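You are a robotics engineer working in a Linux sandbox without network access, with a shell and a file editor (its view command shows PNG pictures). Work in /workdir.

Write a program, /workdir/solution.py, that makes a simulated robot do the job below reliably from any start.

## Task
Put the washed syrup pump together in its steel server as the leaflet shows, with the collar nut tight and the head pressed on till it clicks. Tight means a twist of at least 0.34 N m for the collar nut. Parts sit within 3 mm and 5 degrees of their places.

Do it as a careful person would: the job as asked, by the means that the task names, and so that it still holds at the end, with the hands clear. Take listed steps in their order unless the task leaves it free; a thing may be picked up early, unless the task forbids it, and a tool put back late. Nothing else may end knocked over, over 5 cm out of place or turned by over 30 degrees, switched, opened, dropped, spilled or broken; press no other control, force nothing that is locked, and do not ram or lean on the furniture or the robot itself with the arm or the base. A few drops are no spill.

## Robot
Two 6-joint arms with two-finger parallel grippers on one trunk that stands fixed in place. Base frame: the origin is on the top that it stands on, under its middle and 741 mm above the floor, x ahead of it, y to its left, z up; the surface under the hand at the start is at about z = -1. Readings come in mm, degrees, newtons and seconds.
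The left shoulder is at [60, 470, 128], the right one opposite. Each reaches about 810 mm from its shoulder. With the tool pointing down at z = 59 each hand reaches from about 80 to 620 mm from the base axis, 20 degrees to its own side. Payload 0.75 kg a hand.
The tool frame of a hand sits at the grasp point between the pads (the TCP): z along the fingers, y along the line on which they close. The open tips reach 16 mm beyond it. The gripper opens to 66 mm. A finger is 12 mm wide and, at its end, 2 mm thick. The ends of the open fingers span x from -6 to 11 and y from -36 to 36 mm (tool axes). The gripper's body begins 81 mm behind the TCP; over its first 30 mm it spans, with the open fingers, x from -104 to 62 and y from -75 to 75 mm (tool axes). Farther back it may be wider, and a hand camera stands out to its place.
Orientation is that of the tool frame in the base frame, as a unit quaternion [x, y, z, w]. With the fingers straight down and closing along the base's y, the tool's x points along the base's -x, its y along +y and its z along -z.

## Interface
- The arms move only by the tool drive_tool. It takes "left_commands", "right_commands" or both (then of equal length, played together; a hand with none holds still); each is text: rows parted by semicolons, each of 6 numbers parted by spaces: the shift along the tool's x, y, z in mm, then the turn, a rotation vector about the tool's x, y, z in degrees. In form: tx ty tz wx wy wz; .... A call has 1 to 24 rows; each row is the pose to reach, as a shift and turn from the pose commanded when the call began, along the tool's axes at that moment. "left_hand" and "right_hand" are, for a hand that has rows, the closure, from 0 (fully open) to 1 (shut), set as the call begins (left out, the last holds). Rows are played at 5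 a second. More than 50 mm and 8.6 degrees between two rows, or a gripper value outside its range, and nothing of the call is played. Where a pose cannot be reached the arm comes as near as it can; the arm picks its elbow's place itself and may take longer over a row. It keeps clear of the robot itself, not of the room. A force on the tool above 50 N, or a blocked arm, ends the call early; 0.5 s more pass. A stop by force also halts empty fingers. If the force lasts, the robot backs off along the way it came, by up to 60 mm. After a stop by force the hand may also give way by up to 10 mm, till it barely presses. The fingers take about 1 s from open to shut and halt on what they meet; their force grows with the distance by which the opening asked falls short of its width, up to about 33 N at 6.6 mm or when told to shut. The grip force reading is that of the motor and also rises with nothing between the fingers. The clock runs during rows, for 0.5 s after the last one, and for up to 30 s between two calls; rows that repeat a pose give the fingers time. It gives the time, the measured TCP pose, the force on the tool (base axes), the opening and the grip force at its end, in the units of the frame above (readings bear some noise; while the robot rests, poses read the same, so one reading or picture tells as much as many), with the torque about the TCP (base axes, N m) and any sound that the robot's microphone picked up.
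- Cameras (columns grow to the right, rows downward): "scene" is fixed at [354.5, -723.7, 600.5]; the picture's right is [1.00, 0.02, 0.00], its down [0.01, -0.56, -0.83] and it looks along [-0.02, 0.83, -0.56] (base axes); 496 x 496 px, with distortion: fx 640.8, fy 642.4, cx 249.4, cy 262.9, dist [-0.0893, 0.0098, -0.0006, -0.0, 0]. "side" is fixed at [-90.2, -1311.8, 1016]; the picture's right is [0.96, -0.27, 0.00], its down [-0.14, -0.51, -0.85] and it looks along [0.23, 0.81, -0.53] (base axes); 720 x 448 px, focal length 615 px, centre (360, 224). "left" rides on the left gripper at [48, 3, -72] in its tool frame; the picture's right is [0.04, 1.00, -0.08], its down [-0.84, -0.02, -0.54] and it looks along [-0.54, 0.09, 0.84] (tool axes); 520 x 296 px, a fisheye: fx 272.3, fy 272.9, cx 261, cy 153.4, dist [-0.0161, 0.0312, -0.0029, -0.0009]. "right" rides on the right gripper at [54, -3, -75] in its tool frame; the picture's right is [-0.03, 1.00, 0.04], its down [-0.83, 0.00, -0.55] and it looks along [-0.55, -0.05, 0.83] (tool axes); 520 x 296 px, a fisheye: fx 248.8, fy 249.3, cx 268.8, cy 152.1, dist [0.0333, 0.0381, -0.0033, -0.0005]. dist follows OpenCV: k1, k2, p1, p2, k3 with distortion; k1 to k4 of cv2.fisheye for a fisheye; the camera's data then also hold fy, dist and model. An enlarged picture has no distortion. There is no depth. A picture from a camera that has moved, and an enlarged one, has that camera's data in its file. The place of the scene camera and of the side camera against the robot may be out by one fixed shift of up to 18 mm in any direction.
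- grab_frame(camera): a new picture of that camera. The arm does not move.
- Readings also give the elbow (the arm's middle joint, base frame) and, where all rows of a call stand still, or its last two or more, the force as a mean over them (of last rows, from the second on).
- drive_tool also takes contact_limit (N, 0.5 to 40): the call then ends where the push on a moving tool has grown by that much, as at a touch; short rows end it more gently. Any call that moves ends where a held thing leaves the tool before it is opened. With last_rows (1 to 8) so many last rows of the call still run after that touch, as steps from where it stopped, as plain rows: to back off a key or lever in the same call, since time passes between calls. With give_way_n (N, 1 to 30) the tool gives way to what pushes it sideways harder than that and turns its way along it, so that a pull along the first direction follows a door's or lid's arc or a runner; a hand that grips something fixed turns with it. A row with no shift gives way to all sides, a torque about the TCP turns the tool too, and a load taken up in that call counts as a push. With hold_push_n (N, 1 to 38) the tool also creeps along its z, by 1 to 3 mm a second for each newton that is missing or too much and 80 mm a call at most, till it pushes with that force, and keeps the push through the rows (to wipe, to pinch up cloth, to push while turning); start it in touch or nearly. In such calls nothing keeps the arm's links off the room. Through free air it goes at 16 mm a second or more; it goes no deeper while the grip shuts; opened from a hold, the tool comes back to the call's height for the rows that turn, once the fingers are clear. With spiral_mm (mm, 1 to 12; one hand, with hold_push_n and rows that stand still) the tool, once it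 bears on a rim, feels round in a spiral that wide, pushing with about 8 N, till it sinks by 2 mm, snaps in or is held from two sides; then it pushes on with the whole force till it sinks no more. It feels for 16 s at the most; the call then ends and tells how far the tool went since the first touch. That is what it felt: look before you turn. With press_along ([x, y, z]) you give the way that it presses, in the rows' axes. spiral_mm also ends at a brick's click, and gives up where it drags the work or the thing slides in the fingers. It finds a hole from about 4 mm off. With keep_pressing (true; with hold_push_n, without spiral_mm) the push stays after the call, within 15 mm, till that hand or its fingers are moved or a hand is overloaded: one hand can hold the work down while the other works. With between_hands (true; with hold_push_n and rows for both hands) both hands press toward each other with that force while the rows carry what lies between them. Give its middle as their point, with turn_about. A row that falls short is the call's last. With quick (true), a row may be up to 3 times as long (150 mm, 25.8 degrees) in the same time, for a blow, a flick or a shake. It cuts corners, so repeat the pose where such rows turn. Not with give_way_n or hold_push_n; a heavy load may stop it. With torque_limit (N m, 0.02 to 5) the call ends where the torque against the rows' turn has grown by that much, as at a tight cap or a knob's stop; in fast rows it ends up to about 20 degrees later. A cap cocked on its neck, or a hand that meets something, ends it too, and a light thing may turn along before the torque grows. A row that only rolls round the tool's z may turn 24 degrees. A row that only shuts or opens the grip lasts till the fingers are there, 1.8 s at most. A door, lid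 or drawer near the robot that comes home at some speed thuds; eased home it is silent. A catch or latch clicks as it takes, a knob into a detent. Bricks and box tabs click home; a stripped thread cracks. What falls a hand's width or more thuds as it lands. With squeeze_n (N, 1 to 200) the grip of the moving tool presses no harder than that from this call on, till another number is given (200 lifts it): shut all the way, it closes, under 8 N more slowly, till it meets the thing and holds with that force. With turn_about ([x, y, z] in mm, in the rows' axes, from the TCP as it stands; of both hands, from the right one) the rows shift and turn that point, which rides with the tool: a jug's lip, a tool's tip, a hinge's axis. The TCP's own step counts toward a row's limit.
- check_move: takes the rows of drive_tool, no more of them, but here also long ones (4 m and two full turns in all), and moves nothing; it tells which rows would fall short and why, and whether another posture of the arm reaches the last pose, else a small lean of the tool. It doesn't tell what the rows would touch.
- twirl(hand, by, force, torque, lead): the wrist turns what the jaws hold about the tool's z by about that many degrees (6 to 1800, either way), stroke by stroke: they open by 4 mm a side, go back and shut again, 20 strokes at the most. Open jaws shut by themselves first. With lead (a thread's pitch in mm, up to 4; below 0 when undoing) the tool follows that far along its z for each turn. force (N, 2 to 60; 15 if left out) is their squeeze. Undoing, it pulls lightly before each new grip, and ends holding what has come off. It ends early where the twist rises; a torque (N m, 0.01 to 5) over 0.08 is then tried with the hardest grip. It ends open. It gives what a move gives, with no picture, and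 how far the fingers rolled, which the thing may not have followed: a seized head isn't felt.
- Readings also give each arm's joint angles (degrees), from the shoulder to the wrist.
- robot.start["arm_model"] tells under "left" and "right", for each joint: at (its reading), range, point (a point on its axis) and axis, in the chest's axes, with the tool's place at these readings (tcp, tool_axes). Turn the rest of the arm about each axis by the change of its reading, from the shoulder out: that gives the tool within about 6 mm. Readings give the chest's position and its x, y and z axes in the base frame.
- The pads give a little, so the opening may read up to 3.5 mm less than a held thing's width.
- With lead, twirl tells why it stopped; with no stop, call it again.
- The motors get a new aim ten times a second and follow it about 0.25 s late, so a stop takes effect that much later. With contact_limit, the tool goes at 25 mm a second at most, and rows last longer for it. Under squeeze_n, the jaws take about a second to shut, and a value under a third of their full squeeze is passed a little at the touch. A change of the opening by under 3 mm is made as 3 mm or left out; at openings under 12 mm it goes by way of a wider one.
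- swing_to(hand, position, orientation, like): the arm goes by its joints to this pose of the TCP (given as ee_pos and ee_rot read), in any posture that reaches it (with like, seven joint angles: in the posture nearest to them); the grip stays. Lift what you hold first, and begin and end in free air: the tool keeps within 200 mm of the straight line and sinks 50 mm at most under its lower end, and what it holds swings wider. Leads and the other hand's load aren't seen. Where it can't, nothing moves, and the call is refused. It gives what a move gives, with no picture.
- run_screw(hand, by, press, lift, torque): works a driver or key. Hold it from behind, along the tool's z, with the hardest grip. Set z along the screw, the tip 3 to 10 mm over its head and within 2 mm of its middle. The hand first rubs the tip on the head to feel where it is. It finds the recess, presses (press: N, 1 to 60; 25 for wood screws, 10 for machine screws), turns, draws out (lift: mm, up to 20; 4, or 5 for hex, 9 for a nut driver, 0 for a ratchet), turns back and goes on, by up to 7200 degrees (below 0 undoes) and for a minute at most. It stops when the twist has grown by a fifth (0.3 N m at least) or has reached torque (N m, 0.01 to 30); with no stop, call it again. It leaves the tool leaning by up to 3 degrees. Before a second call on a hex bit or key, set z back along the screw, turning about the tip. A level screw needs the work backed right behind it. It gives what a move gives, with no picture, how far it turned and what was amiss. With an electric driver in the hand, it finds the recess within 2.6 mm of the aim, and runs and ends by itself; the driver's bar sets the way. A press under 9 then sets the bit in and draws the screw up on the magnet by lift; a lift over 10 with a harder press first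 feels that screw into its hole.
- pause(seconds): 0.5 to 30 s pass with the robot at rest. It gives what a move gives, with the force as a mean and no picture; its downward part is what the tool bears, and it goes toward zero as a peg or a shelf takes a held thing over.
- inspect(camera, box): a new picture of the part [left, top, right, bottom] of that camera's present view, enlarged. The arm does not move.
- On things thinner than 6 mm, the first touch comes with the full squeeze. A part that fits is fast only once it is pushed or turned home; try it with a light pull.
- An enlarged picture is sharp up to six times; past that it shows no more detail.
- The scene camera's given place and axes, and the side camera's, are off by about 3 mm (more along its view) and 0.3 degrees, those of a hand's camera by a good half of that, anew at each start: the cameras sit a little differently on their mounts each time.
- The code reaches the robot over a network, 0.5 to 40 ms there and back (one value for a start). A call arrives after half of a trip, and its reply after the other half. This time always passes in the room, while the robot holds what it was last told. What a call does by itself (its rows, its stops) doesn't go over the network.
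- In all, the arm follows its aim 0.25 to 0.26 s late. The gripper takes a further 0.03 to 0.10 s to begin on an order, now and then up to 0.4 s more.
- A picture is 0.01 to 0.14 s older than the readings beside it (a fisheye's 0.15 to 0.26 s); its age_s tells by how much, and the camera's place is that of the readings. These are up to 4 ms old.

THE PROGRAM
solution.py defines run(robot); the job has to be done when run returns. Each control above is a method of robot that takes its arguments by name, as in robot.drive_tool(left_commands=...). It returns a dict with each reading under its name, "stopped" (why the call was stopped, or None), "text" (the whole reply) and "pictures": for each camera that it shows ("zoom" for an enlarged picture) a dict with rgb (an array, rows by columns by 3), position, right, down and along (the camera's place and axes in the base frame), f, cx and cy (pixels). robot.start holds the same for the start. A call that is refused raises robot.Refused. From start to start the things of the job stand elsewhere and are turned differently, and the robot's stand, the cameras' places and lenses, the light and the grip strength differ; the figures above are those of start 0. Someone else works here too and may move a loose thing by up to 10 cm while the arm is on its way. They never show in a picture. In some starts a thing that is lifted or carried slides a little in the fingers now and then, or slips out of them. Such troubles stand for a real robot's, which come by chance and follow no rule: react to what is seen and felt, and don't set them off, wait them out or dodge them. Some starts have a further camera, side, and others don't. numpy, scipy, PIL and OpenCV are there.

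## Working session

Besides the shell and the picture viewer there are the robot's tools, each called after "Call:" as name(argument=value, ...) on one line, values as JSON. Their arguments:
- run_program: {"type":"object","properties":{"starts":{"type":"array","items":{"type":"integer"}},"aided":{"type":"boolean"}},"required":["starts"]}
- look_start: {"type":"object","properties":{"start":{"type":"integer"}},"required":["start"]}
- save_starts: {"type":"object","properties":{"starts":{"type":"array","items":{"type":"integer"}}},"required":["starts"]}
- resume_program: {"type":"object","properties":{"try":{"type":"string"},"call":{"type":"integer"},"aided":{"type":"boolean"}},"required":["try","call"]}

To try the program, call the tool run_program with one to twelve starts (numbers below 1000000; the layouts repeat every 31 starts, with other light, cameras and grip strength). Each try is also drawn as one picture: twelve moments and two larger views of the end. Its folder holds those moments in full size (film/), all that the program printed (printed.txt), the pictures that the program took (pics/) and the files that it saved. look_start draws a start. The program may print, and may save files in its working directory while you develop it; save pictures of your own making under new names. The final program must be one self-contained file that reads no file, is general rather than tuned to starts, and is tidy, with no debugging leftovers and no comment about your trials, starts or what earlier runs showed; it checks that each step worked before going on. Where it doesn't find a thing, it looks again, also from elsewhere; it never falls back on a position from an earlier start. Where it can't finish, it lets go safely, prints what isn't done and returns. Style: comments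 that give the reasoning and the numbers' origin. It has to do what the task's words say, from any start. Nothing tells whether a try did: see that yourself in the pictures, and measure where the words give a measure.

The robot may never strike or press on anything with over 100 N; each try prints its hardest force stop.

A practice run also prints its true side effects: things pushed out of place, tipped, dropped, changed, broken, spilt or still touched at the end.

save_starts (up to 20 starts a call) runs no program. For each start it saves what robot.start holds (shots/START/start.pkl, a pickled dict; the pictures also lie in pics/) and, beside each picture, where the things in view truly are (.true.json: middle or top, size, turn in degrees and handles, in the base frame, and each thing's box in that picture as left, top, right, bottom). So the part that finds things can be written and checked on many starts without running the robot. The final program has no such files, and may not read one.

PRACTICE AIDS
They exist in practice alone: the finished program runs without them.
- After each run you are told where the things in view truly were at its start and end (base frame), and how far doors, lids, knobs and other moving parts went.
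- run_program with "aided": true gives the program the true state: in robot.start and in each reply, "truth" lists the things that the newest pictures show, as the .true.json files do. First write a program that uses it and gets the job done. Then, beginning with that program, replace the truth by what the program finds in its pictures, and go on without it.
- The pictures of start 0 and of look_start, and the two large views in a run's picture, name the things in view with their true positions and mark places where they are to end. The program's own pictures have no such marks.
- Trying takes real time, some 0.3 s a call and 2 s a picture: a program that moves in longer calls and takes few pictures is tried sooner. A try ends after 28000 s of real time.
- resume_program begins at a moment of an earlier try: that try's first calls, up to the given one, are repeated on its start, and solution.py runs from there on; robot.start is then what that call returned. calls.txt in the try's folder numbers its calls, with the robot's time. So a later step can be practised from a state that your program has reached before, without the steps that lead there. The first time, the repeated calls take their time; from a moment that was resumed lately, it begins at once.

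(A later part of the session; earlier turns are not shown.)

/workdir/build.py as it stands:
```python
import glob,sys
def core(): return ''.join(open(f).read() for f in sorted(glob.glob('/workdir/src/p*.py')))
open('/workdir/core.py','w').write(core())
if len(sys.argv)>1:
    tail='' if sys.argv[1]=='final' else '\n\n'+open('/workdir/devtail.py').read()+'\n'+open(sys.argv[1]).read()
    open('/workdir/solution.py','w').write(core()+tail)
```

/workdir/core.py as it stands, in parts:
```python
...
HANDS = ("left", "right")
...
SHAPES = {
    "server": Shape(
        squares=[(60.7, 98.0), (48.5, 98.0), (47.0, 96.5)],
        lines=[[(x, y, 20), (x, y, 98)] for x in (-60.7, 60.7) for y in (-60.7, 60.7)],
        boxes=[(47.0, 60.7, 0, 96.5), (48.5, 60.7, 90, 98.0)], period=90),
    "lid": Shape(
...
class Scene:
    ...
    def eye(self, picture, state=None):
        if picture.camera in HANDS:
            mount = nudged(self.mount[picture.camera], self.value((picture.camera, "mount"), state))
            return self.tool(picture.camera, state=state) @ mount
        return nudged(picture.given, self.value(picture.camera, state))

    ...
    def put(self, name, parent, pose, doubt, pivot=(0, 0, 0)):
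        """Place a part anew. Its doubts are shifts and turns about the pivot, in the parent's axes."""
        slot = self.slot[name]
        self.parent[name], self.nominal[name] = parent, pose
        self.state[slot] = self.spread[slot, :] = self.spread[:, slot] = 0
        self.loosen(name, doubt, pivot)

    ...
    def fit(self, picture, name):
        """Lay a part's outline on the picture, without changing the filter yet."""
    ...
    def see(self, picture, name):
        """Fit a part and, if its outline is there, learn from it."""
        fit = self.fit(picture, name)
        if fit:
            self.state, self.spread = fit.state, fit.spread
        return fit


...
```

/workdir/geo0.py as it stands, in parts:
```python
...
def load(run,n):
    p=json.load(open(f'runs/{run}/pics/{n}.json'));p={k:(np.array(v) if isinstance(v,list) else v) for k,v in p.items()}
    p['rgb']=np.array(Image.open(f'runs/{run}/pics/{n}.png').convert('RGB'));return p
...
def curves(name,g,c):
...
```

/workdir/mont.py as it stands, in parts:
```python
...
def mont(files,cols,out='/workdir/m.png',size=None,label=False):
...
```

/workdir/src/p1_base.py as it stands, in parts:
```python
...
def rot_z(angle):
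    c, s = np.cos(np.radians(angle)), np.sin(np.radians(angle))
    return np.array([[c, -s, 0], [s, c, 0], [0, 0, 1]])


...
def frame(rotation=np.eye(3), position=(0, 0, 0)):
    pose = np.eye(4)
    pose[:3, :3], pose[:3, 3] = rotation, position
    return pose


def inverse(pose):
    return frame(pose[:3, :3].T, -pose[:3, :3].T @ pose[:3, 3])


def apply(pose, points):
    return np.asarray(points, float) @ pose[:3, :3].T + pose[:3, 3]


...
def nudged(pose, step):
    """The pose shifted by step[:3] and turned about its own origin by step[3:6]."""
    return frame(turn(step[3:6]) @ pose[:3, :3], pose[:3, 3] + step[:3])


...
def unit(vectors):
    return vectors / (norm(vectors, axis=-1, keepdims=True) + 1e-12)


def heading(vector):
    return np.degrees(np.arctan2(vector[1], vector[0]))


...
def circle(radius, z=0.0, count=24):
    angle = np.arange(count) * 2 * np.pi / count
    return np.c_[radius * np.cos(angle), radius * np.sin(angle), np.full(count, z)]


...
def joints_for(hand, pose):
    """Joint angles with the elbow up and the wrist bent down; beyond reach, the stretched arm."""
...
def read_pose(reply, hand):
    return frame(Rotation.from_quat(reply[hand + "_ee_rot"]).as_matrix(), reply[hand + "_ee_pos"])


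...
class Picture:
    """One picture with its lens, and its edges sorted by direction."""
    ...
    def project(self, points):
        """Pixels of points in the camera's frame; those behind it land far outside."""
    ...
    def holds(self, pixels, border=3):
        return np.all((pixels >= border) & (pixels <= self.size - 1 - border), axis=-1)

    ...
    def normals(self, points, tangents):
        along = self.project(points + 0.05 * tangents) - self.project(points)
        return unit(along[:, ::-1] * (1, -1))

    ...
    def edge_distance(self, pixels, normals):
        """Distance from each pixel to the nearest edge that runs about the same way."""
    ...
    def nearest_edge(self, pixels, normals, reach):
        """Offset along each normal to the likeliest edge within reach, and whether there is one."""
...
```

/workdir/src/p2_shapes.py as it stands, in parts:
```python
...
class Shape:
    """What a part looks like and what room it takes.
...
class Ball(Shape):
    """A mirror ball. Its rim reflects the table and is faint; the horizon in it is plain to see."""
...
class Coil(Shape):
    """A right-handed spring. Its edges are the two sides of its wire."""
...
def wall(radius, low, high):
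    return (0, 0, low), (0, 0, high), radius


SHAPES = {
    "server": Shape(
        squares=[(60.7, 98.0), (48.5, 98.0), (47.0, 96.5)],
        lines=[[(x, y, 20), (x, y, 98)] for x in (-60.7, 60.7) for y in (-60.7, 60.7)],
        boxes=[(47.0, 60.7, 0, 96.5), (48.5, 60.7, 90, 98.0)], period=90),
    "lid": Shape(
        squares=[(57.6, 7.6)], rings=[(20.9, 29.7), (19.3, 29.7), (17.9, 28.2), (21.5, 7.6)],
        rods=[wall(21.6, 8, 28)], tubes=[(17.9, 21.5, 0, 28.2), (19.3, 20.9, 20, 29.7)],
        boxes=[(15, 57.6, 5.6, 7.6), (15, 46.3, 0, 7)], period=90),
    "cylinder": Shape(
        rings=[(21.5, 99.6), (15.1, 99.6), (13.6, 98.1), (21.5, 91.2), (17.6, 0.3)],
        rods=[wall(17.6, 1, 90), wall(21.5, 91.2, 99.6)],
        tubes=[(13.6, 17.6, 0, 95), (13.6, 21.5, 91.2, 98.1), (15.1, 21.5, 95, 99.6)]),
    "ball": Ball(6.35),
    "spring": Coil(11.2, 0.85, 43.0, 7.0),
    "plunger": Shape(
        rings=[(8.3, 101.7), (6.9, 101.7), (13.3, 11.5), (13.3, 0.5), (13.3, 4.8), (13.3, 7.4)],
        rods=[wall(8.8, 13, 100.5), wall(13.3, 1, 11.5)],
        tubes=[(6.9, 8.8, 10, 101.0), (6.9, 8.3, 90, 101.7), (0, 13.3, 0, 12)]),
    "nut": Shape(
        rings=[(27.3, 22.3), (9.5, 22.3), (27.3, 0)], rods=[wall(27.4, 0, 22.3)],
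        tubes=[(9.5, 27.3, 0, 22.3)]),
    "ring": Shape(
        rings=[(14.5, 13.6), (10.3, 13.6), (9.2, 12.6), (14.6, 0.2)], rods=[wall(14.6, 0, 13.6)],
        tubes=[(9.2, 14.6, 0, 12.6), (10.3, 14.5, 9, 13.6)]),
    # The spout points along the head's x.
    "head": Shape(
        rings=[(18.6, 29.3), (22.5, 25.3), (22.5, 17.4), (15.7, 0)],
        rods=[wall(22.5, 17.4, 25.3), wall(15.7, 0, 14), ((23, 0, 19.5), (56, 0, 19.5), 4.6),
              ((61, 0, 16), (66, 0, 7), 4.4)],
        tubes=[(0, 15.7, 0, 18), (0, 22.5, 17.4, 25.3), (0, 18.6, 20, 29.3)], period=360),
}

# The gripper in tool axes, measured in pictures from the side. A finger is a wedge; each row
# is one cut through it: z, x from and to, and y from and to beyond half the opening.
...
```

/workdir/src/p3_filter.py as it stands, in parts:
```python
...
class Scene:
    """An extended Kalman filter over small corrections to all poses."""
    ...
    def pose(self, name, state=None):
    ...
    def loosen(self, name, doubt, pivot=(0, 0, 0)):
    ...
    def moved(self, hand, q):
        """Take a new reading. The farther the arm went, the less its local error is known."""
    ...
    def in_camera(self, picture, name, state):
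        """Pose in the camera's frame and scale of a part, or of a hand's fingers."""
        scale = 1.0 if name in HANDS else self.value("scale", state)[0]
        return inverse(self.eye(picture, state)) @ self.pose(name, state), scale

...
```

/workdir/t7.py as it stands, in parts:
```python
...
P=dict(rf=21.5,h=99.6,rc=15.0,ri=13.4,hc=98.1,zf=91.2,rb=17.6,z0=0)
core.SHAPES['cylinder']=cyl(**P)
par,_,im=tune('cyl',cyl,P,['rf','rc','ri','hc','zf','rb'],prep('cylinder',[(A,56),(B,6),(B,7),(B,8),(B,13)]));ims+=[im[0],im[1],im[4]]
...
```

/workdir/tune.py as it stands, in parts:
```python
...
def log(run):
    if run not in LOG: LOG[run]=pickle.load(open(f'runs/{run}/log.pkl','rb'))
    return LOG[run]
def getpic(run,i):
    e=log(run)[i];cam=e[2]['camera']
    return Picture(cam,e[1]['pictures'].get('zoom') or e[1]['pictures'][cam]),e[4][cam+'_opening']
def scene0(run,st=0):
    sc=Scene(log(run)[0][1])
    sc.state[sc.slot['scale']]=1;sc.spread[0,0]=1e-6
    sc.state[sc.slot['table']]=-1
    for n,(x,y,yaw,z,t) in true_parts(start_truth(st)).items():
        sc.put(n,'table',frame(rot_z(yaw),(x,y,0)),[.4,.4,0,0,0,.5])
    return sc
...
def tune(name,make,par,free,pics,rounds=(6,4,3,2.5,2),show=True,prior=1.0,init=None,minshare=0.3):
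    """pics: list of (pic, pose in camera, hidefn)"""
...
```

View /workdir/m.png

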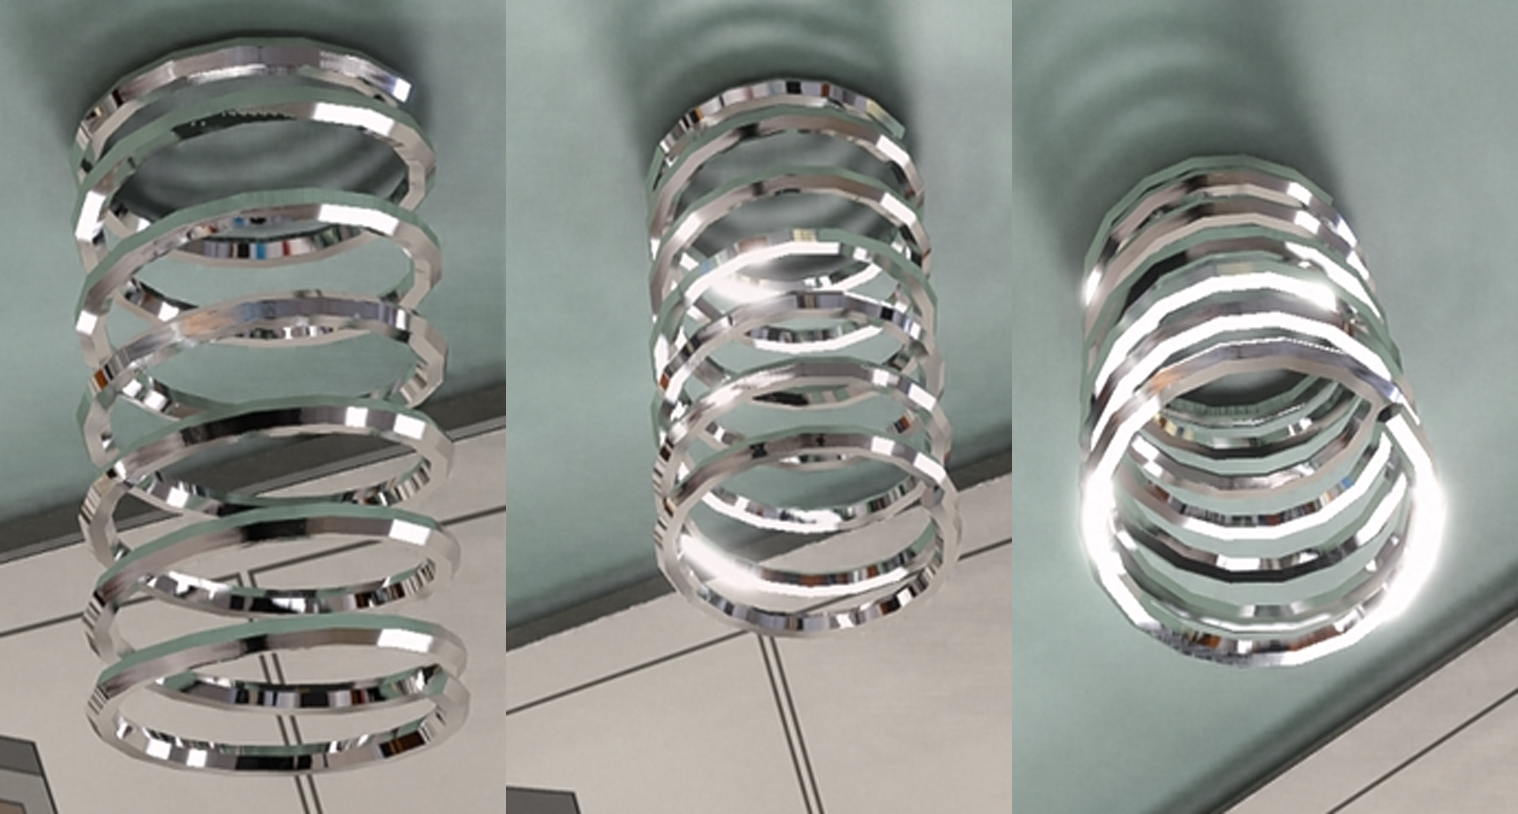

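View /workdir/m2.png

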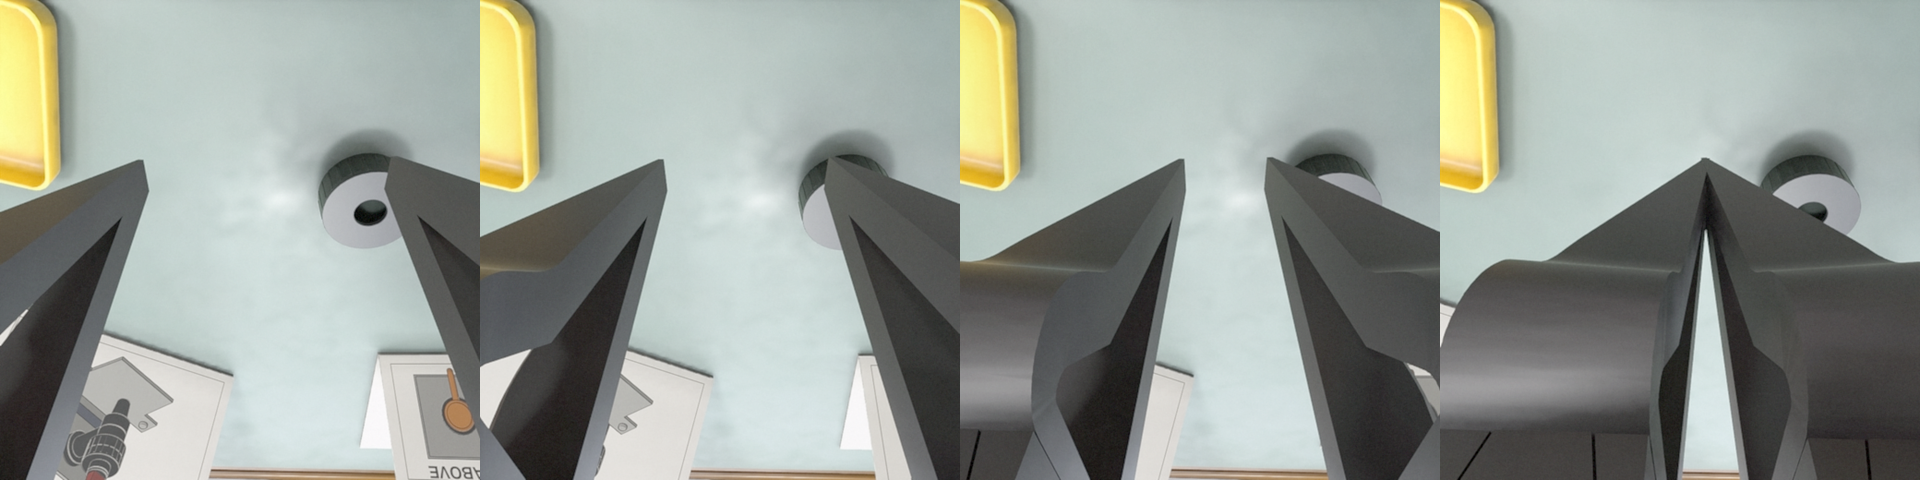

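```bash
cd /workdir && cat > t9.py <<'E'
from tune import *
class Fing:
    def __init__(s,op,x0,x1,y0,y1,a0,a1,b0,b1,c0):
        s.curves=[];L=28
        for sd in(1,-1):
            P=lambda x,y,z:np.array([x,sd*(op/2+y),z])
            t=[P(x0,y0,16.5),P(x1,y0,16.5),P(x1,y1,16.5)]
            k=[P(x0+a0*L,y0+b0*L,16.5-L),P(x1+a1*L,y0+b0*L,16.5-L),P(x1+a1*L,y1+b1*L,16.5-L)]
            for a,b in[*zip(t,k),(t[0],t[1])]: s.curves.append((np.linspace(a,b,18)[1:-1],np.tile(unit(b-a),(16,1))))
par=dict(x0=-2,x1=8.5,y0=0,y1=2,a0=-.316,a1=.263,b0=.116,b1=.4,c0=0);keys=list(par)[:-1]
groups=[]
for st in range(20):
    s=pickle.load(open(f'shots/{st}/start.pkl','rb'))
    for h in HANDS:
        pic=Picture(h,s['pictures'][h]);m=inverse(read_pose(s,h))@pic.given
        g=[(pic,s[h+'_opening'])]
        groups.append([m,g,np.zeros(6)])
sc=Scene(log(A)[0][1]);groups.append([sc.mount['right'],[getpic(A,i) for i in(18,21,24)],np.zeros(6)])
def pts(par,op):
    f=Fing(op,**par);return [np.vstack(c) for c in zip(*f.curves)]
sig=np.array([1.7]*3+[.17]*3)
rng=np.random.default_rng(0)
for g in groups:   # coarse shift search
    best=(-1,None)
    pic,op=g[1][0];P,Tn=pts(par,op);T=inverse(g[0]);N=pic.normals(apply(T,P),Tn@T[:3,:3].T)
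    for k in range(1500):
        d=np.r_[rng.normal(size=3)*2.2,0,0,0];u=pic.project(apply(inverse(nudged(g[0],d)),P))
        sco=np.exp(-.5*(pic.edge_distance(u,N)/2)**2).mean()
        if sco>best[0]: best=(sco,d)
    g[2]=best[1]
for reach in(5,4,3,3,2.5,2,2,2,2):
    H=np.zeros((8+6*len(groups),)*2);b=np.zeros(len(H));sh=[]
    for j,g in enumerate(groups):
        sl=np.r_[np.arange(8),8+6*j+np.arange(6)]
        for pic,op in g[1]:
            def pr(x):
                pp=dict(par);pp.update(zip(keys,x[:8]));return pic.project(apply(inverse(nudged(g[0],x[8:])),pts(pp,op)[0]))
            x=np.r_[[par[k] for k in keys],g[2]];u=pr(x);P,Tn=pts(par,op);T=inverse(nudged(g[0],g[2]));N=pic.normals(apply(T,P),Tn@T[:3,:3].T)
            d,f=pic.nearest_edge(u,N,reach);f&=pic.holds(u);w=f/(1+(3*d/reach)**2)/0.5**2*.4
            J=np.stack([((pr(x+1e-4*e)-u)*N).sum(1)/1e-4 for e in np.eye(14)],1)
            H[np.ix_(sl,sl)]+=J.T@(w[:,None]*J);b[sl]+=J.T@(w*d);sh.append((f&(abs(d)<1)).reshape(8,16).mean(1))
        H[sl[8:],sl[8:]]+=1/sig**2;b[sl[8:]]-=g[2]/sig**2
    H[range(8),range(8)]+=np.array([1,1,1,1,100,100,100,100])*.2
    dx=np.linalg.solve(H,b)
    for i,k in enumerate(keys): par[k]+=dx[i]
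    for j,g in enumerate(groups): g[2]=g[2]+dx[8+6*j:][:6]
print({k:round(float(v),3) for k,v in par.items()},np.sqrt(np.diag(np.linalg.inv(H))[:8]));print(np.mean(sh,0),np.mean(sh,1))
M=np.array([g[2] for g in groups]);print(M.mean(0),M.std(0),M[-1],M[1])
print(np.array([g[0][:3,3] for g in groups]).std(0),np.array([g[0][:3,3] for g in groups]).mean(0))
# spring
class Sp(Shape):
    def __init__(s,R,w,h,f,N):
        Shape.__init__(s,tubes=[(R-w,R+w,0,h)],period=360);s.curves=[]
        t=np.linspace(0,N,155);s.w=w
        s.path=np.c_[R*np.cos(2*np.pi*t),R*np.sin(2*np.pi*t),np.interp(t,[f,N-f],[w,h-w])]
    def outlines(s,eye):
        tn=unit(np.gradient(s.path,axis=0));side=s.w*unit(np.cross(tn,eye-s.path))
        for sg in(1,-1):
            for a in range(0,154,11): yield (s.path+sg*side)[a:a+11],tn[a:a+11]
    def hides(s,eye,p,k): return np.zeros(len(p),bool)
P=dict(R=11.2,w=.9,h=43,f=.5,N=7)
core.SHAPES['spring']=Sp(**P)
pics=[]
for run,i in[(B,59),(A,104),(A,99)]:
    best=None
    for yaw in range(0,360,45):
        sc=scene0(run);sc.put('spring','table',frame(rot_z(yaw),(514,163,0)),[.4,.4,0,0,0,15])
        pic,op=getpic(run,i);sc.moved('left',joints_for('left',pic.given@inverse(sc.mount['left'])))
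        for n in('lid','cylinder','plunger'): sc.see(getpic(run,i-1)[0],n)
        for _ in range(3):
            f=sc.fit(pic,'spring')
            if f.state is not None and(best is None or f.share>best[0]): best=(f.share,sc.in_camera(pic,'spring',f.state)[0],heading(sc.pose('spring',f.state)[:,0]))
    print(best[0],best[2]);pics.append((pic,best[1],lambda P:np.zeros(len(P),bool)))
par,_,im=tune('spring',Sp,P,['R','w','f','N'],pics,prior=.3)
mont(im,3)
E
time python3 t9.py
```

```text
{'x0': -1.209, 'x1': 9.42, 'y0': -0.083, 'y1': -0.892, 'a0': -0.348, 'a1': 0.165, 'b0': 0.093, 'b1': 0.546, 'c0': 0.0} [0.28 0.27 0.04 0.13 0.01 0.   0.   0.01]
[0.96 0.46 0.87 0.87 0.96 0.52 0.91 0.89] [0.81 0.87 0.82 0.88 0.83 0.74 0.78 0.82 0.88 0.82 0.91 0.87 0.77 0.82 0.71 0.76 0.84 0.79 0.89 0.77 0.69 0.85 0.83 0.77 0.91 0.83 0.7  0.83 0.83 0.87 0.78 0.74 0.88 0.83 0.84 0.77 0.83 0.78 0.72
 0.7  0.72 0.77 0.77]
[ 0.    0.08 -0.04 -0.03 -0.    0.02] [1.46 0.9  1.71 0.09 0.04 0.12] [ 1.14  0.15 -0.24 -0.31 -0.09  0.13] [ 0.93  0.61 -0.06 -0.16 -0.02  0.18]
[2.3  5.13 1.95] [ 49.24  -0.38 -72.2 ]
0.5357142857142857 137.64570153467093
0.564935064935065 2.7779479261406834
0.577922077922078 127.95668727760857
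spring R=11.05(0.04) w=0.98(0.01) f=0.50(0.01) N=7.02(0.01) med 0.52
real	0m25.427s
user	0m24.380s
sys	0m1.012s
```

View /workdir/m.png

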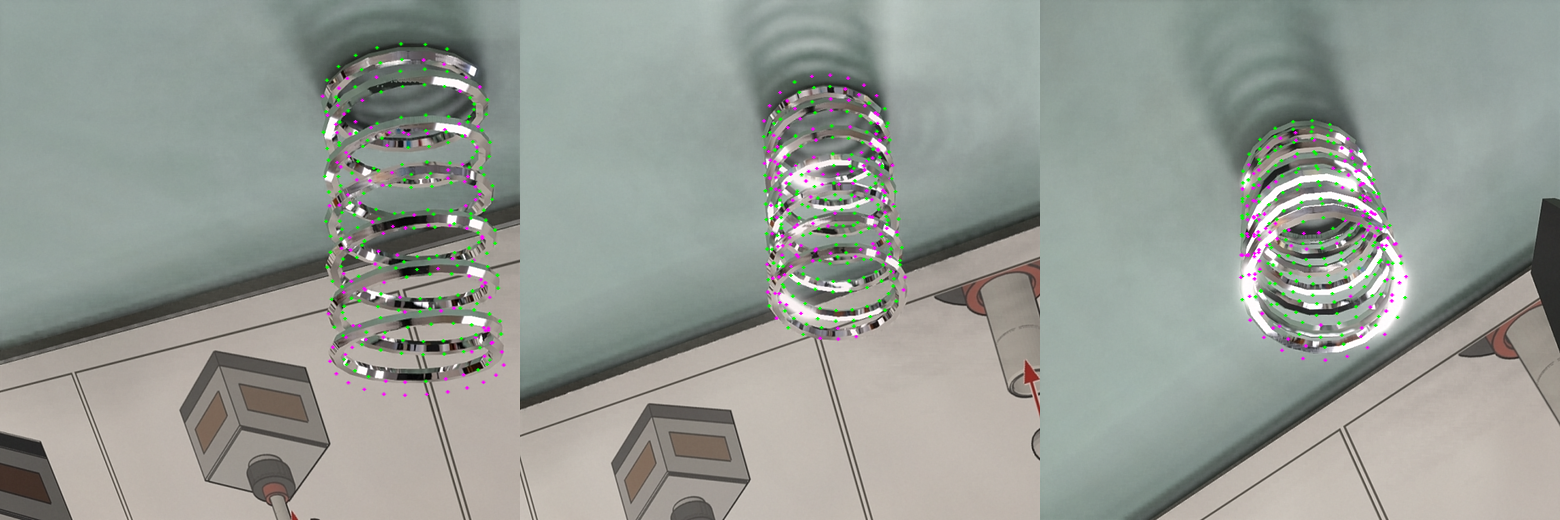

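```bash
cd /workdir && cat > t10.py <<'E'
from tune import *
out=[]
for run,i in[(B,59),(A,104)]:
    sc=scene0(run);pic,op=getpic(run,i);sc.moved('left',joints_for('left',pic.given@inverse(sc.mount['left'])))
    # calibrate on all of the left arm's earlier raw views
    for j,e in enumerate(log(run)[:i]):
        if e[0].startswith('raw') and e[2]['camera']=='left':
            p,_=getpic(run,j);sc.moved('left',joints_for('left',p.given@inverse(sc.mount['left'])))
            r=[(n,round(sc.see(p,n).share,2)) for n in('lid','cylinder','plunger','head','ring','nut')]
    print(r)
    E=sc.eye(pic);c=np.array([514,163,sc.table])
    az=heading(E[:3,3]-c)
    # unwrap the picture onto the spring's cylinder
    a=np.radians(az+np.arange(-180,540,1.0));z=np.arange(50,-6,-.125)
    P=np.stack(np.broadcast_arrays(11.2*np.cos(a)[None],11.2*np.sin(a)[None],z[:,None]),-1)+c
    u=pic.project(apply(inverse(E),P)).astype(np.float32)
    im=cv2.remap(pic.rgb,u,None,cv2.INTER_LINEAR)
    for zz in range(0,50,10): cv2.line(im,(0,int((50-zz)*8)),(720,int((50-zz)*8)),(255,0,0),1)
    out.append(im);print(az)
    im=pic.rgb.copy()
    for zz in(0,43):
        for p in pic.project(apply(inverse(E),circle(12,zz,40)+c)): cv2.circle(im,tuple(int(v) for v in p),1,(255,0,0),-1)
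    out.append(im)
mont(out,2)
E
python3 - <<'E'
import re
s=open('/workdir/src/p2_shapes.py').read()
a=s.index('SHAPES = {');b=s.index('# The gripper in tool axes')
s=s[:a]+'''SHAPES = {
    "server": Shape(
        squares=[(60.6, 97.8), (48.3, 97.8), (47.0, 96.1)],
        lines=[[(x, y, 20), (x, y, 97.8)] for x in (-60.6, 60.6) for y in (-60.6, 60.6)],
        boxes=[(47.0, 60.6, 0, 96.1), (48.3, 60.6, 90, 97.8)], period=90),
    "lid": Shape(
        squares=[(57.6, 10.0)], rings=[(21.55, 29.7), (19.3, 29.7), (18.0, 28.4), (21.7, 10.1)],
        rods=[wall(21.75, 10.5, 28)], tubes=[(18.0, 21.6, 0, 28.4), (19.3, 21.55, 20, 29.7)],
        boxes=[(15, 57.6, 7, 10.0), (15, 46.3, 0, 8)], period=90),
    "cylinder": Shape(
        rings=[(21.5, 99.8), (15.6, 99.8), (14.1, 98.4), (21.5, 91.2), (17.65, 0)],
        rods=[wall(17.65, 1, 90), wall(21.5, 91.2, 99.8)],
        tubes=[(14.1, 17.65, 0, 95), (14.1, 21.5, 91.2, 98.4), (15.6, 21.5, 95, 99.8)]),
    "ball": Ball(6.35),
    "spring": Coil(11.2, 0.85, 43.0, 7.0),
    "plunger": Shape(
        rings=[(8.4, 101.8), (7.0, 101.8), (13.75, 11.9), (13.7, 0.5), (13.75, 4.8), (13.75, 7.2)],
        rods=[wall(8.9, 13, 100.5), wall(13.75, 1, 11.9)],
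        tubes=[(7.0, 8.9, 10, 101.0), (7.0, 8.4, 90, 101.8), (0, 13.75, 0, 11.9)]),
    "nut": Shape(
        rings=[(27.2, 22.4), (9.4, 22.4), (27.25, 0)], rods=[wall(27.5, 0, 22.4)],
        tubes=[(9.4, 27.2, 0, 22.4)]),
    "ring": Shape(
        rings=[(14.6, 13.6), (10.3, 13.6), (9.3, 12.65), (14.6, 0)], rods=[wall(14.6, 0, 13.6)],
        tubes=[(9.3, 14.6, 0, 12.65), (10.3, 14.6, 9, 13.6)]),
    # The spout points along the head's x.
    "head": Shape(
        rings=[(18.55, 29.3), (22.5, 25.4), (22.5, 17.5), (15.65, 0)],
        rods=[wall(22.5, 17.5, 25.4), wall(15.65, 0, 14), ((23, 0, 20.5), (56, 0, 20.5), 4.85),
              ((62.8, 0, 16), (66.9, 0, 7), 4.85)],
        tubes=[(0, 15.65, 0, 18), (0, 22.5, 17.5, 25.4), (0, 18.55, 20, 29.3)], period=360),
}

'''+s[b:]
open('/workdir/src/p2_shapes.py','w').write(s)
E
python3 build.py; python3 t10.py
```

```text
[('lid', 0.0), ('cylinder', np.float64(1.0)), ('plunger', 0.0), ('head', 0.0), ('ring', 0.0), ('nut', 0.0)]
155.1127929759695
[('lid', 0.0), ('cylinder', np.float64(0.98)), ('plunger', 0.0), ('head', 0.0), ('ring', 0.0), ('nut', 0.0)]
158.8573748545106
```

View /workdir/m.png

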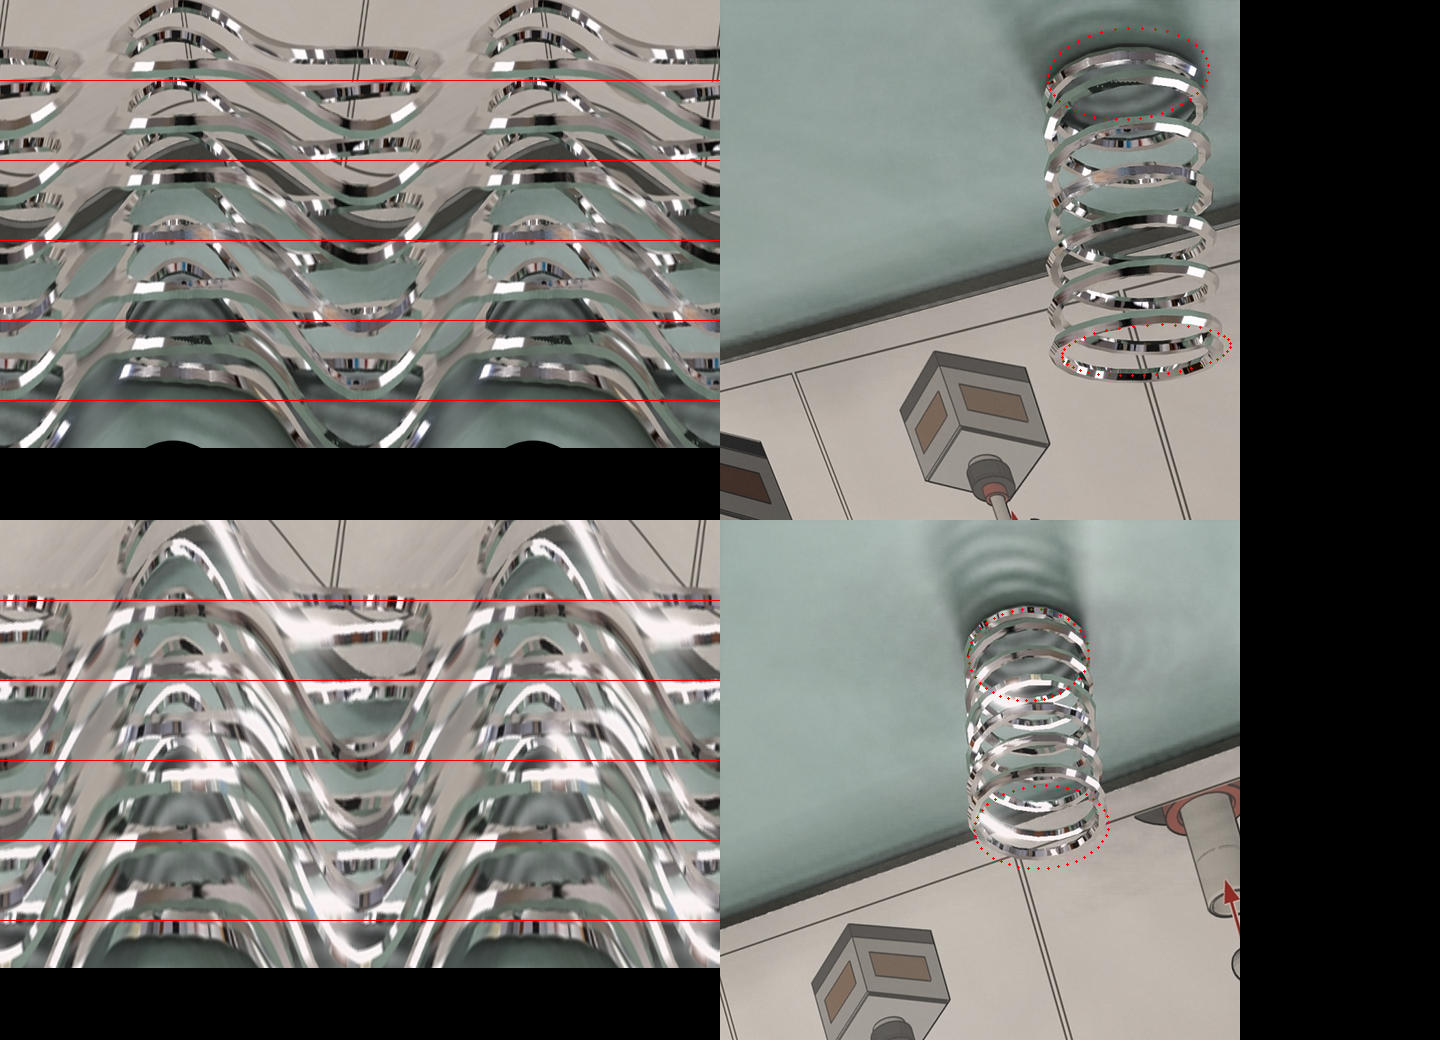

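```bash
cd /workdir && cat > t10.py <<'E'
from tune import *
class Sp(Shape):
    def __init__(s,R,w,h,f,N):
        Shape.__init__(s,tubes=[(R-w,R+w,0,h)],period=360);s.curves=[]
        t=np.linspace(0,N,155);s.w=w
        s.path=np.c_[R*np.cos(2*np.pi*t),R*np.sin(2*np.pi*t),np.interp(t,[f,N-f],[.9,h-.9])]
    def outlines(s,eye):
        tn=unit(np.gradient(s.path,axis=0));side=s.w*unit(np.cross(tn,eye-s.path))
        for sg in(1,-1):
            for a in range(0,154,11): yield (s.path+sg*side)[a:a+11],tn[a:a+11]
    def hides(s,eye,p,k): return np.zeros(len(p),bool)
P=dict(R=11.15,w=.85,h=41.6,f=.6,N=7)
core.SHAPES['spring']=Sp(**P)
pics=[]
for run,i in[(B,59),(A,104),(A,99)]:
    sc=scene0(run);pic,op=getpic(run,i)
    for j,e in enumerate(log(run)[:i]):
        if e[0].startswith('raw') and e[2]['camera']=='left':
            p,_=getpic(run,j);sc.moved('left',joints_for('left',p.given@inverse(sc.mount['left'])))
            r=[(n,round(sc.see(p,n).share,2)) for n in('lid','cylinder','plunger','head','ring','nut')]
    sc.loosen('spring',[1.5,1.5,1.5,.5,.5,2])
    f=max((sc.fit(pic,'spring') for _ in range(8)),key=lambda f:f.share)
    print(f.share,f.surprise);pics.append((pic,sc.in_camera(pic,'spring',f.state)[0],lambda P:np.zeros(len(P),bool)))
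par,_,im=tune('spring',Sp,P,['h','w','f'],pics,prior=.5,rounds=(4,3,3,2.5,2))
mont([cv2.resize(x,None,fx=1.8,fy=1.8,interpolation=cv2.INTER_CUBIC)[50:760,a:a+480] for x,a in zip(im,(450,330,330))],3)
E
python3 t10.py
```

```text
0.4902597402597403 2.0330264128963504
0.4902597402597403 2.4221442776098994
0.5844155844155844 2.2503708154067765
spring h=41.09(0.16) w=0.94(0.01) f=0.63(0.01) med 0.63
```

View /workdir/m.png

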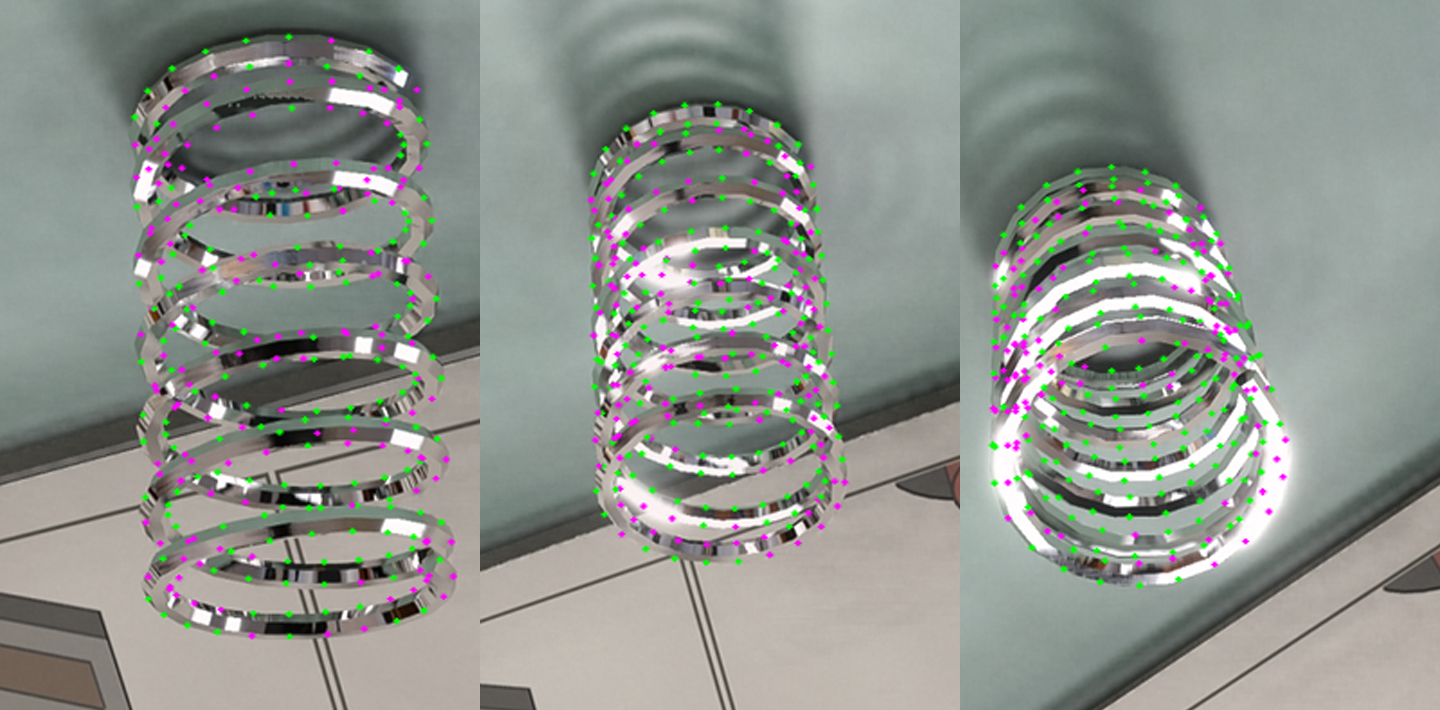

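```bash
cd /workdir && python3 - <<'E'
s=open('t9.py').read()
s=s[:s.index('# spring')]
s=s.replace("y1=2,a0","y1=0.8,a0").replace("H[range(8),range(8)]+=np.array([1,1,1,1,100,100,100,100])*.2","H[range(8),range(8)]+=np.array([1,1,1,1e4,100,100,100,100])*.2").replace("w=f/(1+","f&=np.repeat([1,0,1,1]*2,16)>0;w=f/(1+")
s+='''
ims=[]
for g in groups[-1:]+groups[4:6]:
    for pic,op in g[1][:2]:
        im=np.uint8(255*(pic.rgb/255)**.6)
        for a in pic.project(apply(inverse(nudged(g[0],g[2])),pts(par,op)[0])): cv2.circle(im,tuple(int(v) for v in np.round(a*8)),7,(255,0,255),-1,cv2.LINE_AA,3)
        ims.append(im[120:400])
mont(ims,2,size=780)
'''
open('t9.py','w').write(s)
E
python3 t9.py | cut -c1-200
```

```text
{'x0': -1.206, 'x1': 8.875, 'y0': -0.087, 'y1': 0.819, 'a0': -0.352, 'a1': 0.19, 'b0': 0.095, 'b1': 0.468, 'c0': 0.0} [0.28 0.27 0.04 0.02 0.01 0.   0.   0.01]
[0.96 0.   0.91 0.93 0.96 0.   0.95 0.94] [0.75 0.73 0.68 0.73 0.68 0.59 0.69 0.7  0.7  0.75 0.75 0.73 0.73 0.74 0.68 0.67 0.74 0.73 0.73 0.67 0.7  0.68 0.69 0.7  0.75 0.71 0.64 0.7  0.66 0.71 0.74 0.
 0.66 0.7  0.73 0.74]
[-0.    0.09 -0.04 -0.03 -0.    0.03] [1.46 0.89 1.73 0.08 0.03 0.12] [ 1.08  0.34 -0.25 -0.24 -0.03  0.2 ] [ 0.94  0.67 -0.05 -0.12 -0.01  0.19]
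[2.3  5.13 1.95] [ 49.24  -0.38 -72.2 ]
```

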